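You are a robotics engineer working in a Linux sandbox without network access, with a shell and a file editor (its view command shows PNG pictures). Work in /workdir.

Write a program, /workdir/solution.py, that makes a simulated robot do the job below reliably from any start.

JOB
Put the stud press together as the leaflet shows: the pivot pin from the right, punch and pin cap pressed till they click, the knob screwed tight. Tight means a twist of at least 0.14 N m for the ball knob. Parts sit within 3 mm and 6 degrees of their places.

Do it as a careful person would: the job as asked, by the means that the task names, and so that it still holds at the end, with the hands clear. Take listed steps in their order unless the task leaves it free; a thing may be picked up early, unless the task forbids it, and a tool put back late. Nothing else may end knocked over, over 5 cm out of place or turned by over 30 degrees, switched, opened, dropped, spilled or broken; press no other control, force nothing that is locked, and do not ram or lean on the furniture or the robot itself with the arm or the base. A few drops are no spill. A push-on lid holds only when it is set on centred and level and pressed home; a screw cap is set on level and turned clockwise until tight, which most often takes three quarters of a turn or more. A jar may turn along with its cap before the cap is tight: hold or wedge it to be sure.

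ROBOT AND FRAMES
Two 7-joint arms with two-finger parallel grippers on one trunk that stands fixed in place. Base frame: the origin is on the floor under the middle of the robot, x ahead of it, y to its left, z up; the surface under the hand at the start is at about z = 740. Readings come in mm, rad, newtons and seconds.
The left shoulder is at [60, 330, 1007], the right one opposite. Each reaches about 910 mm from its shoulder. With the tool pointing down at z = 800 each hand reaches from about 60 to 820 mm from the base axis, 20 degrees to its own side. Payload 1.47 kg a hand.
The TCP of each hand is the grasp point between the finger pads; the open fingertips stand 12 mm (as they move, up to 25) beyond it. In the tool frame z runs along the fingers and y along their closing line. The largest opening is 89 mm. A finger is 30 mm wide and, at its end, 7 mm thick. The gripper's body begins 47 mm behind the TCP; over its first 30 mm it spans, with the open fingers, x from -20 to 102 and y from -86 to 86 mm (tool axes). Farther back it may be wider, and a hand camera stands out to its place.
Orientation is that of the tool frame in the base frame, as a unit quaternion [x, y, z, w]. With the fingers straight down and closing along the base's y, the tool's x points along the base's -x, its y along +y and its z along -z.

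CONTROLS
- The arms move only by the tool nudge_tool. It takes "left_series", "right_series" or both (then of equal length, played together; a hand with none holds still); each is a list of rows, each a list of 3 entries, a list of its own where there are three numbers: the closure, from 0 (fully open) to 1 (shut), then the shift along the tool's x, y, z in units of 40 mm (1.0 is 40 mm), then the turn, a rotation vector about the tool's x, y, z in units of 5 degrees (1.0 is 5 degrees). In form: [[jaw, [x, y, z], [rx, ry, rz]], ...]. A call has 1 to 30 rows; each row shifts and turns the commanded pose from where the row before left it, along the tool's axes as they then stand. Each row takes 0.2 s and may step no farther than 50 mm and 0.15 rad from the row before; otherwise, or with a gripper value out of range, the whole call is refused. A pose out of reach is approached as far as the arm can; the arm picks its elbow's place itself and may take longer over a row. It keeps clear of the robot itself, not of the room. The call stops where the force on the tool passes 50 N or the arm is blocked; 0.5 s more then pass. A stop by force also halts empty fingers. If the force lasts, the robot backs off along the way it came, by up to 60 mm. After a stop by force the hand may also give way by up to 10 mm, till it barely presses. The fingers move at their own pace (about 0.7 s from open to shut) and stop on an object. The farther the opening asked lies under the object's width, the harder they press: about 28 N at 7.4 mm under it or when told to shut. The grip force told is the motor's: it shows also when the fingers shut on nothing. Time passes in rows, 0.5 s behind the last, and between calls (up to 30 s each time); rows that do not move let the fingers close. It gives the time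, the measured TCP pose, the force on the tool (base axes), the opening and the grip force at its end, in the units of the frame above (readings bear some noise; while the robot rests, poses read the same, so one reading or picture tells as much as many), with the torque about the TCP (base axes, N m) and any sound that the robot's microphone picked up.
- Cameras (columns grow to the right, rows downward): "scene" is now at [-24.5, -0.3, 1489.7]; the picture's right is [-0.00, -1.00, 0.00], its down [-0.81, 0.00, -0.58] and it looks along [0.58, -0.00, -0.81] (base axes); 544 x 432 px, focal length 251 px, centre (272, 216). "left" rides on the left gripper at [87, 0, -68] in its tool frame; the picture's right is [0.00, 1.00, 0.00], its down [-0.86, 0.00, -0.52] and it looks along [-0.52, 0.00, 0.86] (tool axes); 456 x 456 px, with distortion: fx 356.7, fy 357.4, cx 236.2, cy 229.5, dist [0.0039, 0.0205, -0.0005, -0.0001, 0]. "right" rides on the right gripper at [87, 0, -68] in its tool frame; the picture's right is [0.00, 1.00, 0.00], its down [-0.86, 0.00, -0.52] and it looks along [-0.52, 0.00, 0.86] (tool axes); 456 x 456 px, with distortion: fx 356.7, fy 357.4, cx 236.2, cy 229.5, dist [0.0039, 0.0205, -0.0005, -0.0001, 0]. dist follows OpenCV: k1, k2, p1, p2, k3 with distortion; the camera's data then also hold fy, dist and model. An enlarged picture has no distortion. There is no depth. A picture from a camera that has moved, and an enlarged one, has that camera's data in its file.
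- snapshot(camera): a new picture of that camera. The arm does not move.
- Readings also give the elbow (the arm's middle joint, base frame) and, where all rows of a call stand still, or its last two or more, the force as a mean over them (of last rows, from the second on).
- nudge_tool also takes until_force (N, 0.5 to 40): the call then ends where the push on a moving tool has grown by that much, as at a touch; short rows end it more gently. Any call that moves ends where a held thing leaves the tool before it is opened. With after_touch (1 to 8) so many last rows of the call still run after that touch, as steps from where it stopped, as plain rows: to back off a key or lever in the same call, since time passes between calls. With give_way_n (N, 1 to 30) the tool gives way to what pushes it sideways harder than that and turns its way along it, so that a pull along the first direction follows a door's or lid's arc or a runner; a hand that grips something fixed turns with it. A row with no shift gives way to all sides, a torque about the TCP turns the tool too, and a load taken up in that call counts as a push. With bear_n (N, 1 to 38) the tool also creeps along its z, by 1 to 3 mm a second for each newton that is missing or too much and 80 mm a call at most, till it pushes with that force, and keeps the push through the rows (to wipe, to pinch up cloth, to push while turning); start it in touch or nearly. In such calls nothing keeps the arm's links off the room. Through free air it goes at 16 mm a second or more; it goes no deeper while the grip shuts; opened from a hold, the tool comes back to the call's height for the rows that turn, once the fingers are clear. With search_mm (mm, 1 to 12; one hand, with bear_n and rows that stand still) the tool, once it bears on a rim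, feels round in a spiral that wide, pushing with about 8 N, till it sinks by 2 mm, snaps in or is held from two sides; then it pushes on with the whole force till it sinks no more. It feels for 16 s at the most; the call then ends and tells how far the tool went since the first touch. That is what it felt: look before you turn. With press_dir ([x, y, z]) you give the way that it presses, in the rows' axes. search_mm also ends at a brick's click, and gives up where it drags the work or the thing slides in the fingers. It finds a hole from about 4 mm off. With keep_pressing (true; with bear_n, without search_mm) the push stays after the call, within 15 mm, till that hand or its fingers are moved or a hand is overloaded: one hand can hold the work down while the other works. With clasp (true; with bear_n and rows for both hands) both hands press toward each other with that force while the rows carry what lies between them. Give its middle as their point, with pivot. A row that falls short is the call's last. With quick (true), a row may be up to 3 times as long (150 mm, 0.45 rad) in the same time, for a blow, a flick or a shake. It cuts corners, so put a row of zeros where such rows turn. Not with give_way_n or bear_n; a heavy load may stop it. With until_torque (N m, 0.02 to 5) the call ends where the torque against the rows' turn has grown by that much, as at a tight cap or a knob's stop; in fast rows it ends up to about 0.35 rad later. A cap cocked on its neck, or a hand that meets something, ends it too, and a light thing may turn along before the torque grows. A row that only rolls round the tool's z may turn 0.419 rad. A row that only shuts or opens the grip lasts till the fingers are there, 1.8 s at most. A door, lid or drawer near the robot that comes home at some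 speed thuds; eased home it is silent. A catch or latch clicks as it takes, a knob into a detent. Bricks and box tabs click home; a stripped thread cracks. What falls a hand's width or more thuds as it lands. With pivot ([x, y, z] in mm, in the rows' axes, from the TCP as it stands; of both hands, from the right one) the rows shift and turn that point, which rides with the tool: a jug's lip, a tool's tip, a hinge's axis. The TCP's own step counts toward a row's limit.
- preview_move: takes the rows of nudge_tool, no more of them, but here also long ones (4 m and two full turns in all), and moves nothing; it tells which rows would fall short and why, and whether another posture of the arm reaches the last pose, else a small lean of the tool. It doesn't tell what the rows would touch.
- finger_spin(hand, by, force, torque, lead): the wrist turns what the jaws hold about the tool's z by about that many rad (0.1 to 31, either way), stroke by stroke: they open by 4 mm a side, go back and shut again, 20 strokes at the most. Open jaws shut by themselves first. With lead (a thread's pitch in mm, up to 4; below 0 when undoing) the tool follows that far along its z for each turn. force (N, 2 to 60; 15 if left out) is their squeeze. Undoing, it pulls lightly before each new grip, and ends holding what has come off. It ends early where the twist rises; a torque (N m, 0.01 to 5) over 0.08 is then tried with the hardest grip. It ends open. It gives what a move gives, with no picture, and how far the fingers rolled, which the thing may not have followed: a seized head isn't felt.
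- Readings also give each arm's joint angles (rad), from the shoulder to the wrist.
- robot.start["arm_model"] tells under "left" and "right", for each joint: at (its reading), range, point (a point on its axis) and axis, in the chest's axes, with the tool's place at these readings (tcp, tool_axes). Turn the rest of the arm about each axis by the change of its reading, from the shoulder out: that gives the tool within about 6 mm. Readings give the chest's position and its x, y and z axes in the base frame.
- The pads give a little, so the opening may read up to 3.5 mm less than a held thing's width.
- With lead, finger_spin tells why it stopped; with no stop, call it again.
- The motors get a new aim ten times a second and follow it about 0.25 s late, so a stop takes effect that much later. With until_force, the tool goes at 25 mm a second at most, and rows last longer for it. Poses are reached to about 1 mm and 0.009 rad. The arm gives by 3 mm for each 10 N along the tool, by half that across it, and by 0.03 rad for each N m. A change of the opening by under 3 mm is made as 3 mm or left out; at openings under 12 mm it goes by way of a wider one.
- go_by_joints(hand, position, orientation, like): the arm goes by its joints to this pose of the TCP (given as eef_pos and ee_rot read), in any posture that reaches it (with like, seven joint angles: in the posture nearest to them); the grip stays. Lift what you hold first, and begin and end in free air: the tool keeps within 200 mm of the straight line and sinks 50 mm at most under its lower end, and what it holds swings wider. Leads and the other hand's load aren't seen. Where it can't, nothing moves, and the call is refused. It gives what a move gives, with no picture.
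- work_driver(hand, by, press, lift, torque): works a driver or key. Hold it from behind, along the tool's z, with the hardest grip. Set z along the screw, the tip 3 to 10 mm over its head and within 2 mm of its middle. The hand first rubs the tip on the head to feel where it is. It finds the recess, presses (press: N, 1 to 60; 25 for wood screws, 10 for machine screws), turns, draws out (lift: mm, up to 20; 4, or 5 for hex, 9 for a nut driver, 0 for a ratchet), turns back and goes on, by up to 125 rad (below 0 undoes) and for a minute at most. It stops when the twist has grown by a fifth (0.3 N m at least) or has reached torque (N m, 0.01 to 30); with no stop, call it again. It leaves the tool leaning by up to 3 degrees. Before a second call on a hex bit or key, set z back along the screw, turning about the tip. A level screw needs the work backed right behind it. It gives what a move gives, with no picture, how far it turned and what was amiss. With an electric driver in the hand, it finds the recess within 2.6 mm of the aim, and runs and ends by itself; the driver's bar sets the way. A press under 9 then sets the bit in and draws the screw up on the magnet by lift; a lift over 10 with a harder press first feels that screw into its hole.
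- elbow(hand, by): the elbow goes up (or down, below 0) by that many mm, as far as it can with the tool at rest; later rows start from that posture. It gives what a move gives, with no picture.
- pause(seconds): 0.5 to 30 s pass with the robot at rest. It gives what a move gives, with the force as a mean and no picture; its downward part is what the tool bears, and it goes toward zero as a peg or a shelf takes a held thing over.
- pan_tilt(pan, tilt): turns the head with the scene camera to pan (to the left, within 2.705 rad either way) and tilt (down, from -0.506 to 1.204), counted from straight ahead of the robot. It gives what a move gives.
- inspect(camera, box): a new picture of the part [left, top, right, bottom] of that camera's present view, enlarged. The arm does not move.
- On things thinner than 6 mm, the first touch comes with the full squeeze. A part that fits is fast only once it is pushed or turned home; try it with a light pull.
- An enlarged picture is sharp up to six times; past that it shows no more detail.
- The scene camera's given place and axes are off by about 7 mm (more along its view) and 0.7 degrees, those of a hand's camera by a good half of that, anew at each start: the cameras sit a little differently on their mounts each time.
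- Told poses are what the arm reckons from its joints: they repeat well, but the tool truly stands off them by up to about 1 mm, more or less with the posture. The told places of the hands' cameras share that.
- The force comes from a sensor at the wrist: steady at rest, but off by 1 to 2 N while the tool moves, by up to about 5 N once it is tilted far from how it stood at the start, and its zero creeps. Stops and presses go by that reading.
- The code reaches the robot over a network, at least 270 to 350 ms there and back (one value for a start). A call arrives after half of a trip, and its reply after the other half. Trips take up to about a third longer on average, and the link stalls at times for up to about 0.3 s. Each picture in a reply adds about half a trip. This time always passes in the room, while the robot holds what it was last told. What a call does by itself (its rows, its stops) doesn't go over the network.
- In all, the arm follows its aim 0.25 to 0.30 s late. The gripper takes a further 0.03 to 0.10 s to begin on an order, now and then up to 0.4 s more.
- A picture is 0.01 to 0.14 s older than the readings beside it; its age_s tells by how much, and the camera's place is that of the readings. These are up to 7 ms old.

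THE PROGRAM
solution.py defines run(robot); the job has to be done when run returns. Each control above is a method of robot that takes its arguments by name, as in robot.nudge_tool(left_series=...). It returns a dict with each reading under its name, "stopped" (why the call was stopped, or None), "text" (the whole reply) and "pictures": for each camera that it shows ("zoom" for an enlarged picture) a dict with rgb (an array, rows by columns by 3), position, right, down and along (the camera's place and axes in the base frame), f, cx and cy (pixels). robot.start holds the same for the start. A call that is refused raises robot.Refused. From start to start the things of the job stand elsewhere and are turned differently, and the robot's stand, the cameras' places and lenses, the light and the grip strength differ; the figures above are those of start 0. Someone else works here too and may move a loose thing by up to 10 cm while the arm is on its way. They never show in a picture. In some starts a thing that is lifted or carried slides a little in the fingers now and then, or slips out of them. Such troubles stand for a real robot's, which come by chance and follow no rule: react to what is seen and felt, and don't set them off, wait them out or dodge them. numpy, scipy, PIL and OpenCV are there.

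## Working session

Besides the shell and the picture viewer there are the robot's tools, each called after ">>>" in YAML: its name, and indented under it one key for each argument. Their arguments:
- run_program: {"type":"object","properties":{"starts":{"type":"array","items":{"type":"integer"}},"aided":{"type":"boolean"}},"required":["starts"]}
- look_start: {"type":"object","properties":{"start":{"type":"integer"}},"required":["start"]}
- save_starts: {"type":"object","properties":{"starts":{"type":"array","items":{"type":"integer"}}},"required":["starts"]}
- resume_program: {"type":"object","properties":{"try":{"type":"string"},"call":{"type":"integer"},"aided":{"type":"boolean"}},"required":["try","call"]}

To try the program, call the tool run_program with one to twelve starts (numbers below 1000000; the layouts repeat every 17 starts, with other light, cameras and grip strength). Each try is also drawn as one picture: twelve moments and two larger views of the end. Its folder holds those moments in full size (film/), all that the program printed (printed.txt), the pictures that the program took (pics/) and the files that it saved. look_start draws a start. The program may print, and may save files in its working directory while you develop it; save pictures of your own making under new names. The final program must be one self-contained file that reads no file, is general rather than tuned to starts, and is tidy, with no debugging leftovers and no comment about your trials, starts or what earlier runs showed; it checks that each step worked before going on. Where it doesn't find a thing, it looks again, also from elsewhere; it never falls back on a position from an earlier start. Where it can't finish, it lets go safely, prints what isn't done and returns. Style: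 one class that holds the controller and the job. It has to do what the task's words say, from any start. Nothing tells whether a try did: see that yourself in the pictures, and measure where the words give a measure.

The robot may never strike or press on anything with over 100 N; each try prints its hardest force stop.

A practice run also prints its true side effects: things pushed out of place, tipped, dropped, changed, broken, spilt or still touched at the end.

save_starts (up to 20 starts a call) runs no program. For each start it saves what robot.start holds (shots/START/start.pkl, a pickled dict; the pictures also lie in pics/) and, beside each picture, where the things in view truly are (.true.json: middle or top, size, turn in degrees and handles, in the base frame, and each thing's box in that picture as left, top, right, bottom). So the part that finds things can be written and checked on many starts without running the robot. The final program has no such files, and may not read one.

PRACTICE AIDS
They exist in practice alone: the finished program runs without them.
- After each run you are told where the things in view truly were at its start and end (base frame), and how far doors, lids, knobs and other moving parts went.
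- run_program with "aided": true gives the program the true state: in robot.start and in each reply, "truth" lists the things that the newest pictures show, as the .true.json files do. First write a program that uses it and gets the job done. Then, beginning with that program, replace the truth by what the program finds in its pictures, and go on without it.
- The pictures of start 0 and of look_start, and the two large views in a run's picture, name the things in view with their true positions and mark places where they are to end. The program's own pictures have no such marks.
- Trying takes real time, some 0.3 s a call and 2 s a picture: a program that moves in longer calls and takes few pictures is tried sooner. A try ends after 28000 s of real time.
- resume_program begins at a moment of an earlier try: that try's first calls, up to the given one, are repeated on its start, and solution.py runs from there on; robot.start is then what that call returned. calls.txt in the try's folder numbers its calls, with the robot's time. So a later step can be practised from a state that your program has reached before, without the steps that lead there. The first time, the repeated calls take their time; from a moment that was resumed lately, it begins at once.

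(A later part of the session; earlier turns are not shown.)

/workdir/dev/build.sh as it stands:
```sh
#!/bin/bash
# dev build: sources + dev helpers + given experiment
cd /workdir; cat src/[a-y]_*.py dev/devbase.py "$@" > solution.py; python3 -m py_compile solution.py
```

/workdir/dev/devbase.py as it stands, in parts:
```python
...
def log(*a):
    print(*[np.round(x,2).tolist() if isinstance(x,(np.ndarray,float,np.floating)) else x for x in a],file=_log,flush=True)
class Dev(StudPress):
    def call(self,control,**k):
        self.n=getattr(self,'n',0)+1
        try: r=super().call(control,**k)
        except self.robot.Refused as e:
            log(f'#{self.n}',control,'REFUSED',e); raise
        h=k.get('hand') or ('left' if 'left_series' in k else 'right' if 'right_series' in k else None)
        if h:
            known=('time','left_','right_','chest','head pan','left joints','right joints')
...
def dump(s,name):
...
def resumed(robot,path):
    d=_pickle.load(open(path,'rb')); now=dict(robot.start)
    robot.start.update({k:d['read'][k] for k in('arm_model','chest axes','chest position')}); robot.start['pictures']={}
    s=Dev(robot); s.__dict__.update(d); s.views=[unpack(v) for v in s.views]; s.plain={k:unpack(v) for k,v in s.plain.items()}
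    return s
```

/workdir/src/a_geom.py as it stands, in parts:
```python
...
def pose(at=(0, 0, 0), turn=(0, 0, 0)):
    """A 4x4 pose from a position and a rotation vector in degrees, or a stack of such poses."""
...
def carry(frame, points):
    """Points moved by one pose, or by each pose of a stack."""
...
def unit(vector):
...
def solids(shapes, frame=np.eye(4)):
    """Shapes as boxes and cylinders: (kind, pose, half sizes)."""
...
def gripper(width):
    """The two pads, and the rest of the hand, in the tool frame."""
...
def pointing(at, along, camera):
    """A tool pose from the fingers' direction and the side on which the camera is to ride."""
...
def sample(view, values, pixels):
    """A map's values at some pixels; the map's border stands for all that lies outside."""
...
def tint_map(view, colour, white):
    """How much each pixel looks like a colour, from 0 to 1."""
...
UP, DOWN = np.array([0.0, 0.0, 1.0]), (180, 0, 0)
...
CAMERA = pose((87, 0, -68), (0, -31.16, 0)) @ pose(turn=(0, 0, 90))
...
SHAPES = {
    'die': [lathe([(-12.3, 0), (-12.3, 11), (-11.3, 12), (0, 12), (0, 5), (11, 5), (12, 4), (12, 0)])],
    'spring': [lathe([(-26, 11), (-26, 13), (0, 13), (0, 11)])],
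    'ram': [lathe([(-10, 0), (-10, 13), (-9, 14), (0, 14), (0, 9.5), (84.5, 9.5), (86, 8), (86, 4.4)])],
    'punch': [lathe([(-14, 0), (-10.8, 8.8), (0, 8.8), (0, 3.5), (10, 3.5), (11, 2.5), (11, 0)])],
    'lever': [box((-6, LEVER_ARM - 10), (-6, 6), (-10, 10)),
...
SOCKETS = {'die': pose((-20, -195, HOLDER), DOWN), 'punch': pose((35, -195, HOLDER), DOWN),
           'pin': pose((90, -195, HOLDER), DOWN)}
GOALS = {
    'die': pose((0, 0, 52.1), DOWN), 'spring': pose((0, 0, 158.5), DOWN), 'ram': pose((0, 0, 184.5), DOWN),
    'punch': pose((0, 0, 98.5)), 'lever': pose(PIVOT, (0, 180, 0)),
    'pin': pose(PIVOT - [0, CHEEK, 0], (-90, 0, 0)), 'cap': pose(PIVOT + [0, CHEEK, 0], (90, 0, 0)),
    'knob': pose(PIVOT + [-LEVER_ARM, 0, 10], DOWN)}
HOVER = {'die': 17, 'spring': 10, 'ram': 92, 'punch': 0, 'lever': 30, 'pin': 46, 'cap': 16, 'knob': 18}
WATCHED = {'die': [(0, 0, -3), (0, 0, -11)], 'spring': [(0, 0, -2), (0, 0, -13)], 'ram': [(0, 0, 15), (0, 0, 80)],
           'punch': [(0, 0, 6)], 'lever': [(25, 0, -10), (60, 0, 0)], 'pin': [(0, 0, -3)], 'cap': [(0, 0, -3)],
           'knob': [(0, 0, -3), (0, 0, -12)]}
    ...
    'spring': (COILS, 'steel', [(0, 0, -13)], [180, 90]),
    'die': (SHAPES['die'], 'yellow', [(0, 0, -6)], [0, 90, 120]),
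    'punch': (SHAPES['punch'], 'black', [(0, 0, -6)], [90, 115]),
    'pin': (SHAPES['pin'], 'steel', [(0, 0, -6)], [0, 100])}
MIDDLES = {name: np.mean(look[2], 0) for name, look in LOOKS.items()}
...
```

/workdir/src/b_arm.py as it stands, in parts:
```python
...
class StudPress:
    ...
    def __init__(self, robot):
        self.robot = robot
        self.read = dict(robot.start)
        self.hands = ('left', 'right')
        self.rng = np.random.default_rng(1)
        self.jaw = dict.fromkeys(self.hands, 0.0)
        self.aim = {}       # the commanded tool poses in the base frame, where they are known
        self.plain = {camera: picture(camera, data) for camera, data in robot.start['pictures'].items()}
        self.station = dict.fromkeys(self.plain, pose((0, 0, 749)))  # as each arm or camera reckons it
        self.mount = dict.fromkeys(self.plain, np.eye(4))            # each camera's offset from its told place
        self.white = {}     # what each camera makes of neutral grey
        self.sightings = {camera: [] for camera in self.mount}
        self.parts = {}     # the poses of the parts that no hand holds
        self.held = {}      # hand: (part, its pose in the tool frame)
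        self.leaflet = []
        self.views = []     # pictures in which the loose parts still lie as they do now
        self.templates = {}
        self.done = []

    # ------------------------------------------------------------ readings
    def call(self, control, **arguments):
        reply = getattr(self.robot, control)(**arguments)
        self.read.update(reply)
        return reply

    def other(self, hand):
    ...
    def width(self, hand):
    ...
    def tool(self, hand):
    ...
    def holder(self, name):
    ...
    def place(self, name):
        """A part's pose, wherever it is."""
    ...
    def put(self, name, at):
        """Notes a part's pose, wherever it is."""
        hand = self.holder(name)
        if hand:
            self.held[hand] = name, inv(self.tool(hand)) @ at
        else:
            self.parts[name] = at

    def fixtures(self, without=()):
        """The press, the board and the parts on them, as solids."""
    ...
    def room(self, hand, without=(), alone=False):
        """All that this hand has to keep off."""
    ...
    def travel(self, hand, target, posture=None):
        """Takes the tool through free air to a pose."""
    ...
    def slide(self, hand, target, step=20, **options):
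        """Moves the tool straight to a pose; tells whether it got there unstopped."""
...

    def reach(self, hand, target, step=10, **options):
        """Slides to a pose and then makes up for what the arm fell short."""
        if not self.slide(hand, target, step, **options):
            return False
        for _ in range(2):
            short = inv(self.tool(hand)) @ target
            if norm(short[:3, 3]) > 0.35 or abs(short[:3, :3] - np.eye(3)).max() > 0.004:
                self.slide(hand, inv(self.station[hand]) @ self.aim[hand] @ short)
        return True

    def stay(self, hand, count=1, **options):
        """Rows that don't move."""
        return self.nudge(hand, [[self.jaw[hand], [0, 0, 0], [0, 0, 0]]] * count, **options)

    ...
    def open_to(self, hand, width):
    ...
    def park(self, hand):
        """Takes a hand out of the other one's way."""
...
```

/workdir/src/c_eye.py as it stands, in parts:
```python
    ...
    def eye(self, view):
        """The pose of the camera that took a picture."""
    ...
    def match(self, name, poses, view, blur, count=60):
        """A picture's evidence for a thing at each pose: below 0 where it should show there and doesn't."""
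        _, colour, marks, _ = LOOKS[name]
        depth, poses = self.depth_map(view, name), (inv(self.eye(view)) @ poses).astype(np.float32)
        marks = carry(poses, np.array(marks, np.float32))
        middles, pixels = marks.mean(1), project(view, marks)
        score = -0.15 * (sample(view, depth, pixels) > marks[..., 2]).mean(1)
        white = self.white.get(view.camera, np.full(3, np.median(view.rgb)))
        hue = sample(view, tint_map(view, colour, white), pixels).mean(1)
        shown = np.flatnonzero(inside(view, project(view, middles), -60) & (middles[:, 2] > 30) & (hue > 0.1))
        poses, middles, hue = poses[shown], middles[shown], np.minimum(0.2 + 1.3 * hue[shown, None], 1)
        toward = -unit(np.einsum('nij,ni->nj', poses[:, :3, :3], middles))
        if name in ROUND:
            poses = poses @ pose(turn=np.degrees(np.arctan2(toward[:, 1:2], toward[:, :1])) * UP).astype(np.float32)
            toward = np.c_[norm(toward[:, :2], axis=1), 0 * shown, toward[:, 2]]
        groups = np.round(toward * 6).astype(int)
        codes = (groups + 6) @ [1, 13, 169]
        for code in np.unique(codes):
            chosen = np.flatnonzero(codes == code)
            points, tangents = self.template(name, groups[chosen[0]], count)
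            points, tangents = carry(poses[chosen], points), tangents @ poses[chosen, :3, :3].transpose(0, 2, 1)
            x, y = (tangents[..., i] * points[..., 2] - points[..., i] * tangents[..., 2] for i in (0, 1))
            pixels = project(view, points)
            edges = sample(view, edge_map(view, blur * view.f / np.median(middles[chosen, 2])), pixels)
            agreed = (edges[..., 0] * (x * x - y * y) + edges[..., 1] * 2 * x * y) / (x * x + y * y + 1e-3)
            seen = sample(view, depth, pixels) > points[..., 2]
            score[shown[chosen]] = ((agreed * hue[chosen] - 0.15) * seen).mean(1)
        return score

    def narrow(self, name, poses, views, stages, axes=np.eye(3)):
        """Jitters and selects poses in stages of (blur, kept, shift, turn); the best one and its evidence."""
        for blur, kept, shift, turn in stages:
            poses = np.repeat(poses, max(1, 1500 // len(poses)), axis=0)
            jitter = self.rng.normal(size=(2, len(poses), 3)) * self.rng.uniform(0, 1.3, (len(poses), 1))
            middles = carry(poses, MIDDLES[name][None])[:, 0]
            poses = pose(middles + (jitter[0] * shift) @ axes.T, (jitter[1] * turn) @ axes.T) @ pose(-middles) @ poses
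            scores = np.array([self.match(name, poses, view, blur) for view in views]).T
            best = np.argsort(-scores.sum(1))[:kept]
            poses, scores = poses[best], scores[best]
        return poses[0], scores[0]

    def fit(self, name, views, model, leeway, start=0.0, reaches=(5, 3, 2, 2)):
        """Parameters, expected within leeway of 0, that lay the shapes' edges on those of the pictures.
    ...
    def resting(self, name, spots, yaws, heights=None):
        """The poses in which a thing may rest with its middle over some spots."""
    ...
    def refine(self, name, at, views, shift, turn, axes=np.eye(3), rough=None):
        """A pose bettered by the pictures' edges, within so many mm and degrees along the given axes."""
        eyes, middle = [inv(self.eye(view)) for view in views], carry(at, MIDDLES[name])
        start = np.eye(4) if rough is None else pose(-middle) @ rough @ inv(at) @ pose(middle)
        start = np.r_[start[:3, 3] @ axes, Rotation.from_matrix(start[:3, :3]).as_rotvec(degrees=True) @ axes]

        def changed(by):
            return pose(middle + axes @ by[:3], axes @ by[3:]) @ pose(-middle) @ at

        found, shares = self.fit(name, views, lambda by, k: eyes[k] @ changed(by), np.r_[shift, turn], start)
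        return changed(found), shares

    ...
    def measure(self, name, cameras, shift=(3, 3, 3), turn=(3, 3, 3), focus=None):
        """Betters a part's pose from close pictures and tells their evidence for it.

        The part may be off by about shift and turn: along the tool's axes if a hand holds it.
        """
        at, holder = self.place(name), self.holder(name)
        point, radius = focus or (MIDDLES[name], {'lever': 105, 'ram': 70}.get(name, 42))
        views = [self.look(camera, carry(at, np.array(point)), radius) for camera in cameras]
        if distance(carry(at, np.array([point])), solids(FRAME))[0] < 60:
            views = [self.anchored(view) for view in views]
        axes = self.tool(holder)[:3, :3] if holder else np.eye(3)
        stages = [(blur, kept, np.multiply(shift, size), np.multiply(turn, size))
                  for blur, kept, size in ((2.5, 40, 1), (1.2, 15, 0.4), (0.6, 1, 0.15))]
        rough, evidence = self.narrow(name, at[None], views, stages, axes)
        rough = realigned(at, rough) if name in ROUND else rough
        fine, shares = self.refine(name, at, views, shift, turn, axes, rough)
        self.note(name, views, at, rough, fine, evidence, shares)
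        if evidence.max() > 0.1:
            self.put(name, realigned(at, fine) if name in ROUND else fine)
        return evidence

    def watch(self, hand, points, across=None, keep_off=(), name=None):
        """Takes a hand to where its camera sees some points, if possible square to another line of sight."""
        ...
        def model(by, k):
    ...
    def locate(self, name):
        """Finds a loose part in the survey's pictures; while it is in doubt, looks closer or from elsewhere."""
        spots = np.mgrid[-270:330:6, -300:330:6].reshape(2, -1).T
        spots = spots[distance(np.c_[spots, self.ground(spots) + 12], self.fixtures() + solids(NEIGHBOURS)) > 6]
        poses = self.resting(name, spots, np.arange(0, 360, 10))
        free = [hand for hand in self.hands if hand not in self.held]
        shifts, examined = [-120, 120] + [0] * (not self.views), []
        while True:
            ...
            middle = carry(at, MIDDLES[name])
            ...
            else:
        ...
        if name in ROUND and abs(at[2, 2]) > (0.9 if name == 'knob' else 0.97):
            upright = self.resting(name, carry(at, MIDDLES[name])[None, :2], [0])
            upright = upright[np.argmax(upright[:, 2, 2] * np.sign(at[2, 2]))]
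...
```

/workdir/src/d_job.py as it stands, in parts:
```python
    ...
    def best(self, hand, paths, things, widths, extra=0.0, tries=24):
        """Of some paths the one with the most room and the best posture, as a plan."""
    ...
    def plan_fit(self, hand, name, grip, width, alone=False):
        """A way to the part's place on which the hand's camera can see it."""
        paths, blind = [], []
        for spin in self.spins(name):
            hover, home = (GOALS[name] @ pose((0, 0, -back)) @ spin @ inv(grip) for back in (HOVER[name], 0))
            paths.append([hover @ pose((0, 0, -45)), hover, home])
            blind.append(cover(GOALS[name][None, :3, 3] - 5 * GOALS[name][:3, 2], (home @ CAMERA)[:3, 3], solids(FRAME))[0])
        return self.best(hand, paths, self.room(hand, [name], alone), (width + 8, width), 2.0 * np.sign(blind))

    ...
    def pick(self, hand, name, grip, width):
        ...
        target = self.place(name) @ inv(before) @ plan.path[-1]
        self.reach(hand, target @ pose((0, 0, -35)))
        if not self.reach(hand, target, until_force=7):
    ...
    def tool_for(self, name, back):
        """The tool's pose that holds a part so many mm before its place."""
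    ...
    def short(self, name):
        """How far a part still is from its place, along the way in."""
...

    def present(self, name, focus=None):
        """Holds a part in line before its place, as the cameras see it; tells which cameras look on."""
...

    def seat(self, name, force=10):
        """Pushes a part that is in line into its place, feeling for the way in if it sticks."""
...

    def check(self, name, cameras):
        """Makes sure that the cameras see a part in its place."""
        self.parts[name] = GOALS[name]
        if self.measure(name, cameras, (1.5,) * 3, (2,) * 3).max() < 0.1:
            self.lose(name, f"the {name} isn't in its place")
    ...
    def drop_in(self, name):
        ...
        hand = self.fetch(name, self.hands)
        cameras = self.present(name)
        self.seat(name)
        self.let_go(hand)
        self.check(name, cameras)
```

View /tmp/m.png

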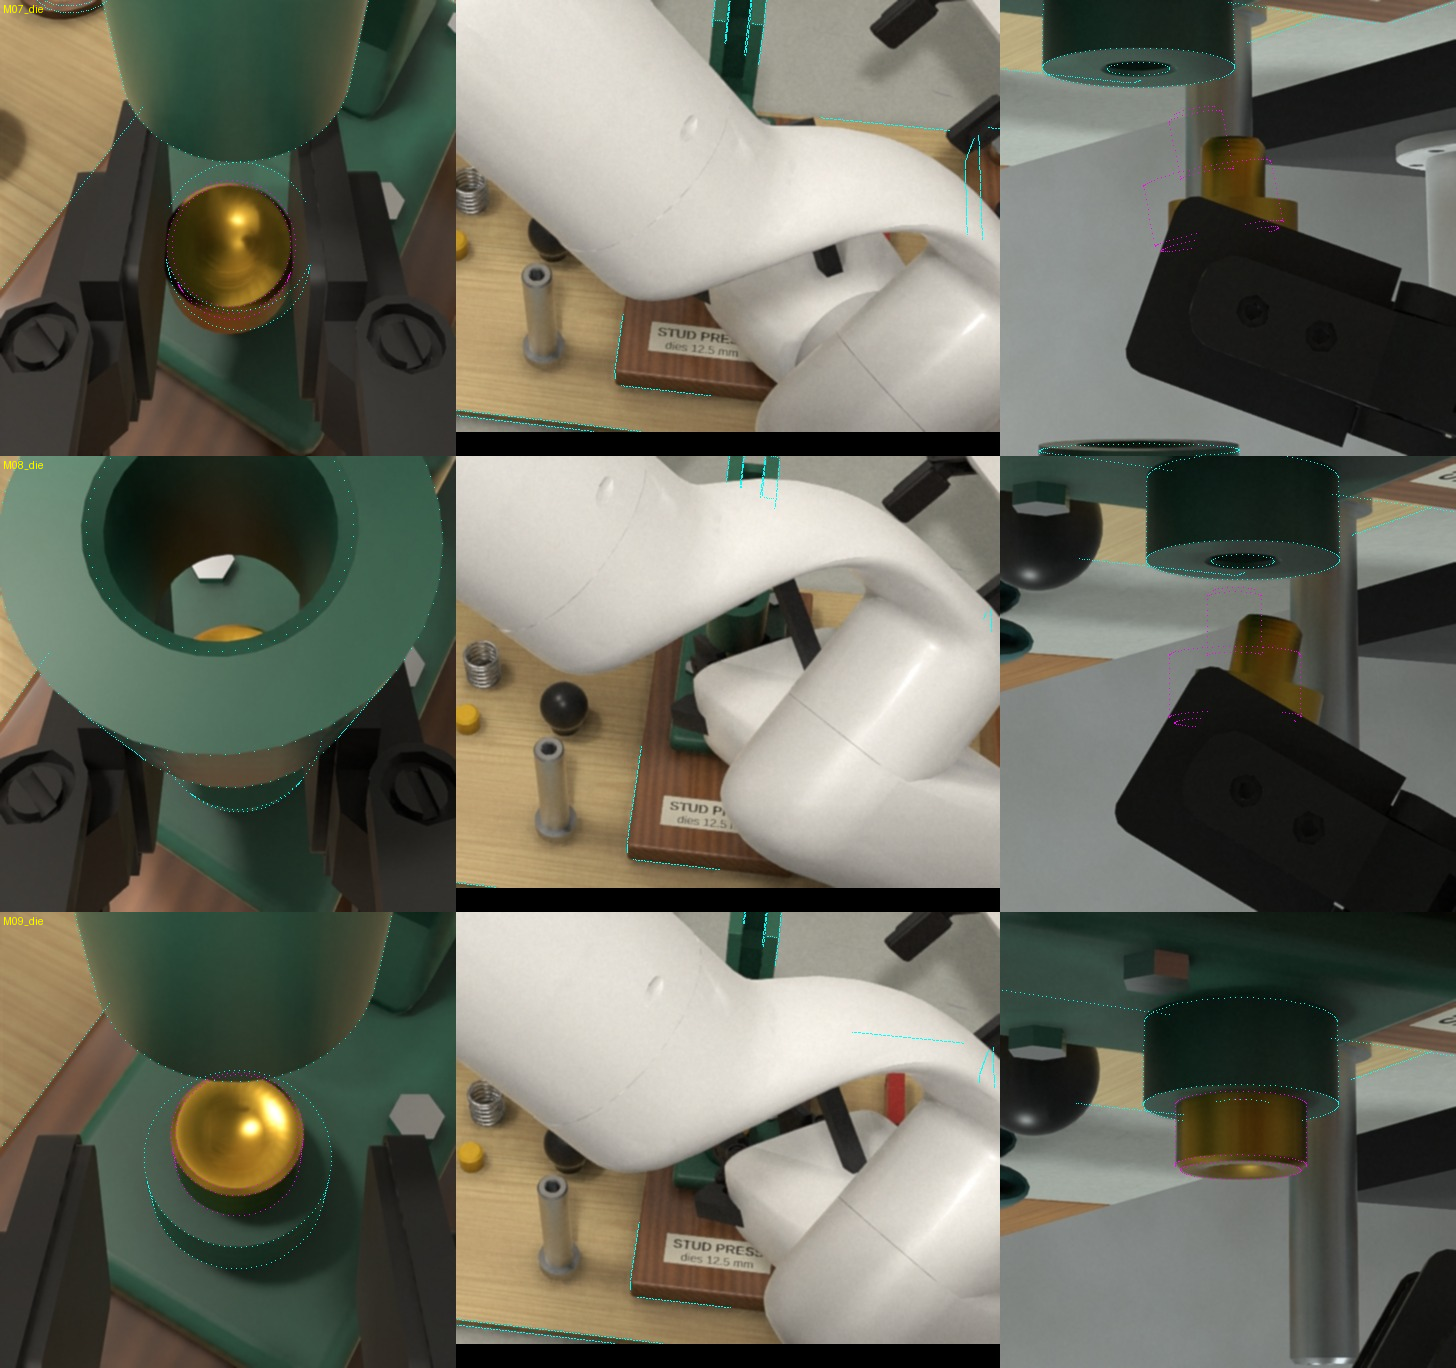

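```bash
cd /workdir && cat > dev/e6.py <<'EOF'
def run(robot):
    s=resumed(robot,'/workdir/runs/019_start10/s0.pkl')
    def err(h,T):
        D=s.tool(h)@inv(T); return (s.tool(h)[:3,3]-T[:3,3]).round(1).tolist(),Rotation.from_matrix(D[:3,:3]).as_rotvec(degrees=True).round(2).tolist()
    for h,T0 in (('left',pointing((-60,80,300),(0,0,-1),(-1,0,0))),('right',pointing((-60,-120,260),(0.6,0.6,-0.3),UP))):
        s.travel(h,T0); log('E arrive',*err(h,T0))
        T=T0
        for k in range(5): T=pose((0,0,-4))@T; s.slide(h,T); log('E down',*err(h,T))
        s.stay(h,3); log('E stay',*err(h,T))
        for k in range(3): T=pose((0,0,4))@T; s.slide(h,T); log('E up',*err(h,T))
        for k in range(5):
            T=pose((0,0,-4))@T; s.slide(h,inv(s.station[h])@s.aim[h]@inv(s.tool(h))@T); log('E down corr',*err(h,T))
        for k in range(4):
            s.slide(h,inv(s.station[h])@s.aim[h]@inv(s.tool(h))@T); log('E still corr',*err(h,T))
        s.park(h)
EOF
dev/build.sh dev/e6.py
```

```text
(no output)
```

>>> resume_program:
  try: "019_start10"
  call: 52
  aided: true

```text
start 10: the program ran to its end; ended at 146 s after 46 calls; force stops 0; side effects: none; picture: runs/020_start10/film.png
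truly, at the start (base frame, mm): cup die middle [450.0, -185.0, 791.0], turned -90.0 degrees; return spring middle [502.0, 187.0, 762.0], turned 178.0 degrees; press ram middle [385.0, 115.0, 797.0], turned 103.0 degrees; press lever middle [476.0, -105.0, 765.0], turned -90.0 degrees; pivot pin middle [560.0, -185.0, 777.0], turned 90.0 degrees; stud punch middle [505.0, -185.0, 792.0], turned -90.0 degrees; pin cap middle [458.0, 190.0, 756.0], turned -12.0 degrees; ball knob middle [468.0, 122.0, 768.0], turned 131.0 degrees; press frame middle [480.0, 10.0, 857.0], turned -90.0 degrees; press board middle [475.0, 10.0, 765.0], turned -90.0 degrees; folded teal t-shirt middle [485.0, 386.0, 770.0], turned -89.0 degrees; yellow t-shirt middle [410.0, -377.0, 766.0], its own corners (two of the hem, then the upper outer ends) [[466.0, -332.0, 760.0], [463.0, -364.0, 745.0], [407.0, -349.0, 745.0], [464.0, -481.0, 745.0]], the middle of its top edge [376.0, -393.0, 748.0], 23% lying open; folded teal t-shirt middle [491.0, 391.0, 750.0], turned -91.0 degrees
truly, at the end (base frame, mm): cup die middle [450.0, -185.0, 791.0], turned -90.0 degrees; return spring middle [502.0, 187.0, 762.0], turned 178.0 degrees; press ram middle [385.0, 115.0, 797.0], turned 103.0 degrees; press lever middle [476.0, -105.0, 765.0], turned -90.0 degrees; pivot pin middle [560.0, -185.0, 777.0], turned 90.0 degrees; stud punch middle [505.0, -185.0, 792.0], turned -90.0 degrees; pin cap middle [458.0, 190.0, 756.0], turned -12.0 degrees; ball knob middle [468.0, 122.0, 768.0], turned 131.0 degrees; yellow t-shirt middle [410.0, -377.0, 766.0], its own corners (two of the hem, then the upper outer ends) [[466.0, -332.0, 760.0], [463.0, -364.0, 745.0], [407.0, -349.0, 745.0], [464.0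, -481.0, 745.0]], the middle of its top edge [376.0, -393.0, 748.0], 23% lying open; folded teal t-shirt middle [485.0, 386.0, 770.0], turned -89.0 degrees; folded teal t-shirt middle [491.0, 391.0, 750.0], turned -91.0 degrees; shirt tray middle [520.0, -385.0, 760.0], turned -90.0 degrees; address label middle [583.0, -635.0, 815.0], turned -90.0 degrees
```

```bash
cd /workdir && grep '^E' runs/020_start10/log.txt | sed 's/, / /g'
```

```text
E arrive [-0.3 0.0 0.0] [0.4 0.27 0.07]
E down [0.2 -0.3 -0.3] [0.05 0.15 0.07]
E down [-0.2 -0.2 0.0] [0.05 0.15 0.07]
E down [0.1 0.1 -0.5] [0.05 0.15 0.07]
E down [-0.0 -0.2 0.0] [0.05 0.15 0.07]
E down [0.4 -0.4 -0.1] [0.05 0.15 0.07]
E stay [0.2 -0.5 0.0] [0.05 0.15 0.07]
E up [-0.3 -0.6 0.0] [0.05 0.04 0.07]
E up [-0.1 -0.5 0.0] [0.05 0.04 0.07]
E up [-0.1 -0.5 0.0] [0.05 0.04 0.07]
E down corr [-0.2 0.4 -0.1] [0.05 0.15 0.07]
E down corr [-0.0 0.4 0.3] [0.05 0.15 0.07]
E down corr [0.4 -0.1 -0.3] [0.17 -0.42 0.07]
E down corr [0.2 -0.2 0.4] [-0.29 0.27 -0.27]
E down corr [-0.1 -0.7 -0.3] [-0.29 -0.42 -0.39]
E still corr [-0.0 0.8 -0.3] [0.28 0.27 0.3]
E still corr [0.3 -0.3 0.7] [0.28 0.27 0.3]
E still corr [-0.1 -0.1 -0.5] [-0.29 -0.42 -0.27]
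E still corr [-0.2 0.8 0.3] [-0.29 0.15 0.3]
E arrive [-0.3 -0.7 -0.0] [0.25 0.05 0.02]
E down [-0.4 -0.2 0.1] [0.19 0.02 0.11]
E down [-0.3 -0.1 -0.2] [0.25 0.05 0.02]
E down [-0.0 -0.3 -0.3] [0.19 0.02 0.11]
E down [0.1 -0.5 0.1] [0.27 0.06 0.17]
E down [-0.2 -0.3 -0.1] [0.19 0.02 0.11]
E stay [-0.2 -0.1 0.1] [0.25 0.05 0.02]
E up [-0.2 -0.1 0.3] [0.19 0.02 0.11]
E up [-0.3 -0.2 -0.1] [0.19 0.02 0.11]
E up [-0.3 -0.1 0.2] [0.25 0.05 0.02]
E down corr [0.7 -0.1 -0.2] [-0.32 -0.01 0.17]
E down corr [-0.7 0.1 0.5] [0.21 0.0 -0.34]
E down corr [0.7 -0.4 -0.4] [-0.29 -0.08 0.21]
E down corr [-0.6 0.5 0.3] [0.25 0.05 0.02]
E down corr [1.0 -0.4 -0.7] [0.19 0.02 0.11]
E still corr [-1.0 0.0 0.2] [-0.24 -0.01 -0.36]
E still corr [0.3 0.1 0.3] [-0.26 0.01 0.09]
E still corr [0.2 -0.1 0.2] [0.25 0.05 0.02]
E still corr [0.2 0.1 0.3] [0.19 0.02 0.11]
```

```bash
cd /workdir && python3 - <<'EOF'
import re
p='src/b_arm.py'; s=open(p).read()
a=s.index('    def reach('); b=s.index('    def stay(')
s=s[:a]+s[b:]
s=s.replace("        self.read.update(reply)\n","        self.read.update(reply)\n        self.clicks += 'click' in reply['text']\n")
s=s.replace("        self.done = []\n","        self.clicks = 0\n        self.done = []\n")
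open(p,'w').write(s)

p='src/c_eye.py'; s=open(p).read()
s=s.replace("""        score = -0.15 * (sample(view, depth, pixels) > marks[..., 2]).mean(1)
""","""        seen = sample(view, depth, pixels) > marks[..., 2]
        score = -0.15 * seen.mean(1)
""")
s=s.replace("hue = sample(view, tint_map(view, colour, white), pixels).mean(1)","hue = ((sample(view, tint_map(view, colour, white), pixels) * seen).sum(1) + 0.01) / (seen.sum(1) + 0.02)")
s=s.replace("def narrow(self, name, poses, views, stages, axes=np.eye(3)):","def narrow(self, name, poses, views, stages, axes=np.eye(3), doubt=None):")
s=s.replace("""            best = np.argsort(-scores.sum(1))[:kept]
""","""            best = np.argsort((doubt(poses) if doubt else 0) - scores.sum(1))[:kept]
""")
s=s.replace("""        rough, evidence = self.narrow(name, at[None], views, stages, axes)
""","""
        def doubt(poses):
            off = (carry(poses, MIDDLES[name][None])[:, 0] - carry(at, MIDDLES[name])) @ axes / shift
            tipped = np.degrees(np.cross(at[:3, 2], poses[:, :3, 2])) @ axes / turn
            return 0.02 * (off ** 2 + tipped ** 2).sum(1)

        rough, evidence = self.narrow(name, at[None], views, stages, axes, doubt)
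""")
s=s.replace("""        found, shares = self.fit(name, views, lambda by, k: eyes[k] @ changed(by), np.r_[shift, turn], start)
""","""        def model(by, k):  # each view has a depth of its own, so that a part's apparent size doesn't place it
            return pose(unit(carry(eyes[k], middle)) * by[6 + k]) @ eyes[k] @ changed(by)

        depths = np.full(len(views), 5.0 if name in SHAPES else 0.01)
        found, shares = self.fit(name, views, model, np.r_[shift, turn, depths], np.r_[start, 0 * depths])
""").replace("axes @ by[3:])","axes @ by[3:6])")
s=s.replace("""        poses = self.resting(name, spots, np.arange(0, 360, 10))
""","""        poses = np.r_[self.resting(name, spots, np.arange(0, 360, 10)), [SOCKETS.get(name, GOALS[name]), GOALS[name]]]
""")
a=s.index("            upright = self.resting(name"); b=s.index("        self.parts[name] = at\n\n    def survey")
s=s[:a]+"""            for rest in self.resting(name, carry(at, MIDDLES[name])[None, :2], [0]):
                if rest[2, 2] * np.sign(at[2, 2]) > 0.99 and abs(carry(rest, MIDDLES[name])[2] - middle[2]) < 4.5:
                    at = rest
"""+s[b:]
open(p,'w').write(s)

p='src/a_geom.py'; s=open(p).read()
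s=s.replace("'punch': 0, 'lever'","'punch': -8, 'lever'")
s=s.replace("'die': (SHAPES['die'], 'yellow', [(0, 0, -6)]","'die': (SHAPES['die'], 'yellow', [(0, 0, -6), (0, 0, 6)]")
s=s.replace("'punch': (SHAPES['punch'], 'black', [(0, 0, -6)]","'punch': (SHAPES['punch'], 'black', [(0, 0, -6), (0, 0, 3)]")
s=s.replace("'pin': (SHAPES['pin'], 'steel', [(0, 0, -6)]","'pin': (SHAPES['pin'], 'steel', [(0, 0, -6), (0, 0, 20)]")
s=s.replace("WATCHED = {'die': [(0, 0, -3), (0, 0, -11)]","WATCHED = {'die': [(0, 0, 8), (0, 0, -3)]")
open(p,'w').write(s)

p='src/d_job.py'; s=open(p).read()
s=s.replace("self.reach(","self.slide(")
s=s.replace("for back in (HOVER[name], 0))\n            paths","for back in backs)\n            paths").replace("        paths, blind = [], []\n","        paths, blind, backs = [], [], (HOVER[name], min(HOVER[name], 0))\n")
s=s.replace("        return self.best(hand, paths, self.room(hand, [name], alone), (width + 8, width), 2.0 * np.sign(blind))","""        things = self.room(hand, [name] + ['ram'] * (name == 'punch'), alone)
        return self.best(hand, paths, things, (width + 8, width), 2.0 * np.sign(blind))""")
a=s.index('    def present('); b=s.index('    def seat(')
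s=s[:a]+'''    def present(self, name, backs=(20, 0), focus=None):
        """Holds a part in line before its place, as the cameras see it from each distance back."""
        hand = self.holder(name)
        helper = self.other(hand)
        if helper not in self.held:
            self.park(helper)
        plan = self.plan_fit(hand, name, self.held[hand][1], self.width(hand))
        if plan.path is None:
            raise RuntimeError(f'no room to fit the {name}')
        self.travel(hand, plan.path[0], plan.posture)
        self.slide(hand, plan.path[1] @ pose((0, 0, -backs[0])))
        if helper not in self.held:
            swept = [solid for tool in plan.path for solid in solids(sum(gripper(self.width(hand) + 12), []), tool)]
            points = carry(np.array([self.place(name), GOALS[name]]), np.array(WATCHED[name], float)).reshape(-1, 3)
            self.watch(helper, points, points[0] - (self.tool(hand) @ CAMERA)[:3, 3], swept, name)
        for back, size in zip(backs, (1, 0.4)):
            if size < 1:
                self.slide(hand, self.tool_for(name, HOVER[name]) @ pose((0, 0, -back)), 8)
            self.measure(name, self.plain, np.multiply((3, 1, 3), size), np.multiply((1.5, 4, 1.5), size), focus)
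        self.slide(hand, self.tool_for(name, HOVER[name]) @ pose((0, 0, -backs[-1])), 8)

'''+s[b:]
s=s.replace("def check(self, name, cameras):","def check(self, name, focus=None):").replace("self.measure(name, cameras, (1.5,) * 3, (2,) * 3)","self.measure(name, self.plain, (1.5,) * 3, (2,) * 3, focus)")
s=s.replace("        cameras = self.present(name)\n","        self.present(name)\n").replace("self.check(name, cameras)","self.check(name)")
s+='''
    def recover(self):
        """Backs both hands away from where a step went wrong."""
        for hand in self.hands:
            name = self.held.get(hand, [None])[0]
            if name is None:
                self.open_to(hand, min(self.width(hand) + 12, 89))
                self.slide(hand, self.tool(hand) @ pose((0, 0, -45)), until_force=12)
            elif norm(self.place(name)[:3, 3] - GOALS[name][:3, 3]) < HOVER[name]:
                self.slide(hand, pose(GOALS[name][:3, 2] * (self.short(name) - HOVER[name])) @ self.tool(hand), 8)

    def attempt(self, step, *arguments):
        for _ in range(4):
            try:
                return step(*arguments)
            except RuntimeError as trouble:
                print(f'Trying again: {trouble}.')
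                self.recover()
        raise RuntimeError('gave up')
'''
open(p,'w').write(s)
p='dev/devbase.py'; s=open(p).read()
s=s.replace("class Dev(","def print(*a,file=None,flush=True,_p=print): _p(*a,file=_log,flush=True)\nclass Dev(",1)
s=s.replace("    s=Dev(robot); s.__dict__.update(d);","    s=Dev(robot); s.__dict__.update(d); s.n0=s.n; s.k=0;")
open(p,'w').write(s)
EOF
cat > dev/e5.py <<'EOF'
def run(robot):
    s=resumed(robot,'/workdir/runs/019_start10/s0.pkl')
    for name in ('die','spring','ram'):
        log('=====',name)
        s.attempt(s.drop_in,name); s.done.append(name); dump(s,f's_{name}.pkl'); log('CHECKPOINT',name,s.n)
EOF
dev/build.sh dev/e5.py
```

```text
(no output)
```

>>> resume_program:
  try: "019_start10"
  call: 52
  aided: true

```text
start 10: the program ran to its end; ended at 276 s after 109 calls; force stops 0; side effects: none; picture: runs/021_start10/film.png
truly, at the start (base frame, mm): cup die middle [450.0, -185.0, 791.0], turned -90.0 degrees; return spring middle [502.0, 187.0, 762.0], turned 178.0 degrees; press ram middle [385.0, 115.0, 797.0], turned 103.0 degrees; press lever middle [476.0, -105.0, 765.0], turned -90.0 degrees; pivot pin middle [560.0, -185.0, 777.0], turned 90.0 degrees; stud punch middle [505.0, -185.0, 792.0], turned -90.0 degrees; pin cap middle [458.0, 190.0, 756.0], turned -12.0 degrees; ball knob middle [468.0, 122.0, 768.0], turned 131.0 degrees; press frame middle [480.0, 10.0, 857.0], turned -90.0 degrees; press board middle [475.0, 10.0, 765.0], turned -90.0 degrees; folded teal t-shirt middle [485.0, 386.0, 770.0], turned -89.0 degrees; yellow t-shirt middle [410.0, -377.0, 766.0], its own corners (two of the hem, then the upper outer ends) [[466.0, -332.0, 760.0], [463.0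, -364.0, 745.0], [407.0, -349.0, 745.0], [464.0, -481.0, 745.0]], the middle of its top edge [376.0, -393.0, 748.0], 23% lying open; folded teal t-shirt middle [491.0, 391.0, 750.0], turned -91.0 degrees
truly, at the end (base frame, mm): cup die middle [470.0, 10.0, 801.0], turned -60.0 degrees; return spring middle [471.0, 10.0, 920.0], turned 164.0 degrees; press ram middle [470.0, 10.0, 895.0], turned -13.0 degrees; press lever middle [477.0, -105.0, 765.0], turned -90.0 degrees; pin cap middle [458.0, 190.0, 756.0], turned -12.0 degrees; ball knob middle [468.0, 122.0, 768.0], turned 131.0 degrees; press frame middle [480.0, 10.0, 857.0], turned -90.0 degrees; press board middle [475.0, 10.0, 765.0], turned -90.0 degrees; yellow t-shirt middle [410.0, -377.0, 766.0], its own corners (two of the hem, then the upper outer ends) [[466.0, -332.0, 760.0], [463.0, -364.0, 745.0], [407.0, -349.0, 745.0], [464.0, -481.0, 745.0]], the middle of its top edge [376.0, -393.0, 748.0], 23% lying open; shirt tray middle [520.0, -385.0, 760.0], turned -90.0 degrees; folded teal t-shirt middle [485.0, 386.0, 770.0], turned -89.0 degrees
```

```bash
cd /workdir && ls && wc -l src/*.py dev/*.py && ls runs
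```

```text
__pycache__
dev
m1.png
m2.png
pics
runs
shots
solution.py
src
start0
tools_list.py
   373 src/a_geom.py
   311 src/b_arm.py
   397 src/c_eye.py
   198 src/d_job.py
    44 dev/ba.py
    79 dev/devbase.py
    32 dev/e1.py
    40 dev/e2.py
    17 dev/e3.py
     7 dev/e4.py
     5 dev/e5.py
    15 dev/e6.py
    18 dev/fake.py
    41 dev/fit1.py
    22 dev/fit2.py
    27 dev/fit3.py
    33 dev/kin.py
    60 dev/lib.py
     7 dev/meas.py
    14 dev/mont.py
    53 dev/offl.py
   107 dev/vis0.py
  1900 total
002_start2
003_start2
004_start2
005_start10
006_start10
007_start10
008_start10
009_start10
010_start10
011_start10
012_start10
013_start10
014_start10
015_start10
016_start17
016_start20
016_start25
016_start26
016_start28
016_start31
017_start0
018_start13
018_start3
018_start9
019_start10
020_start10
021_start10
```

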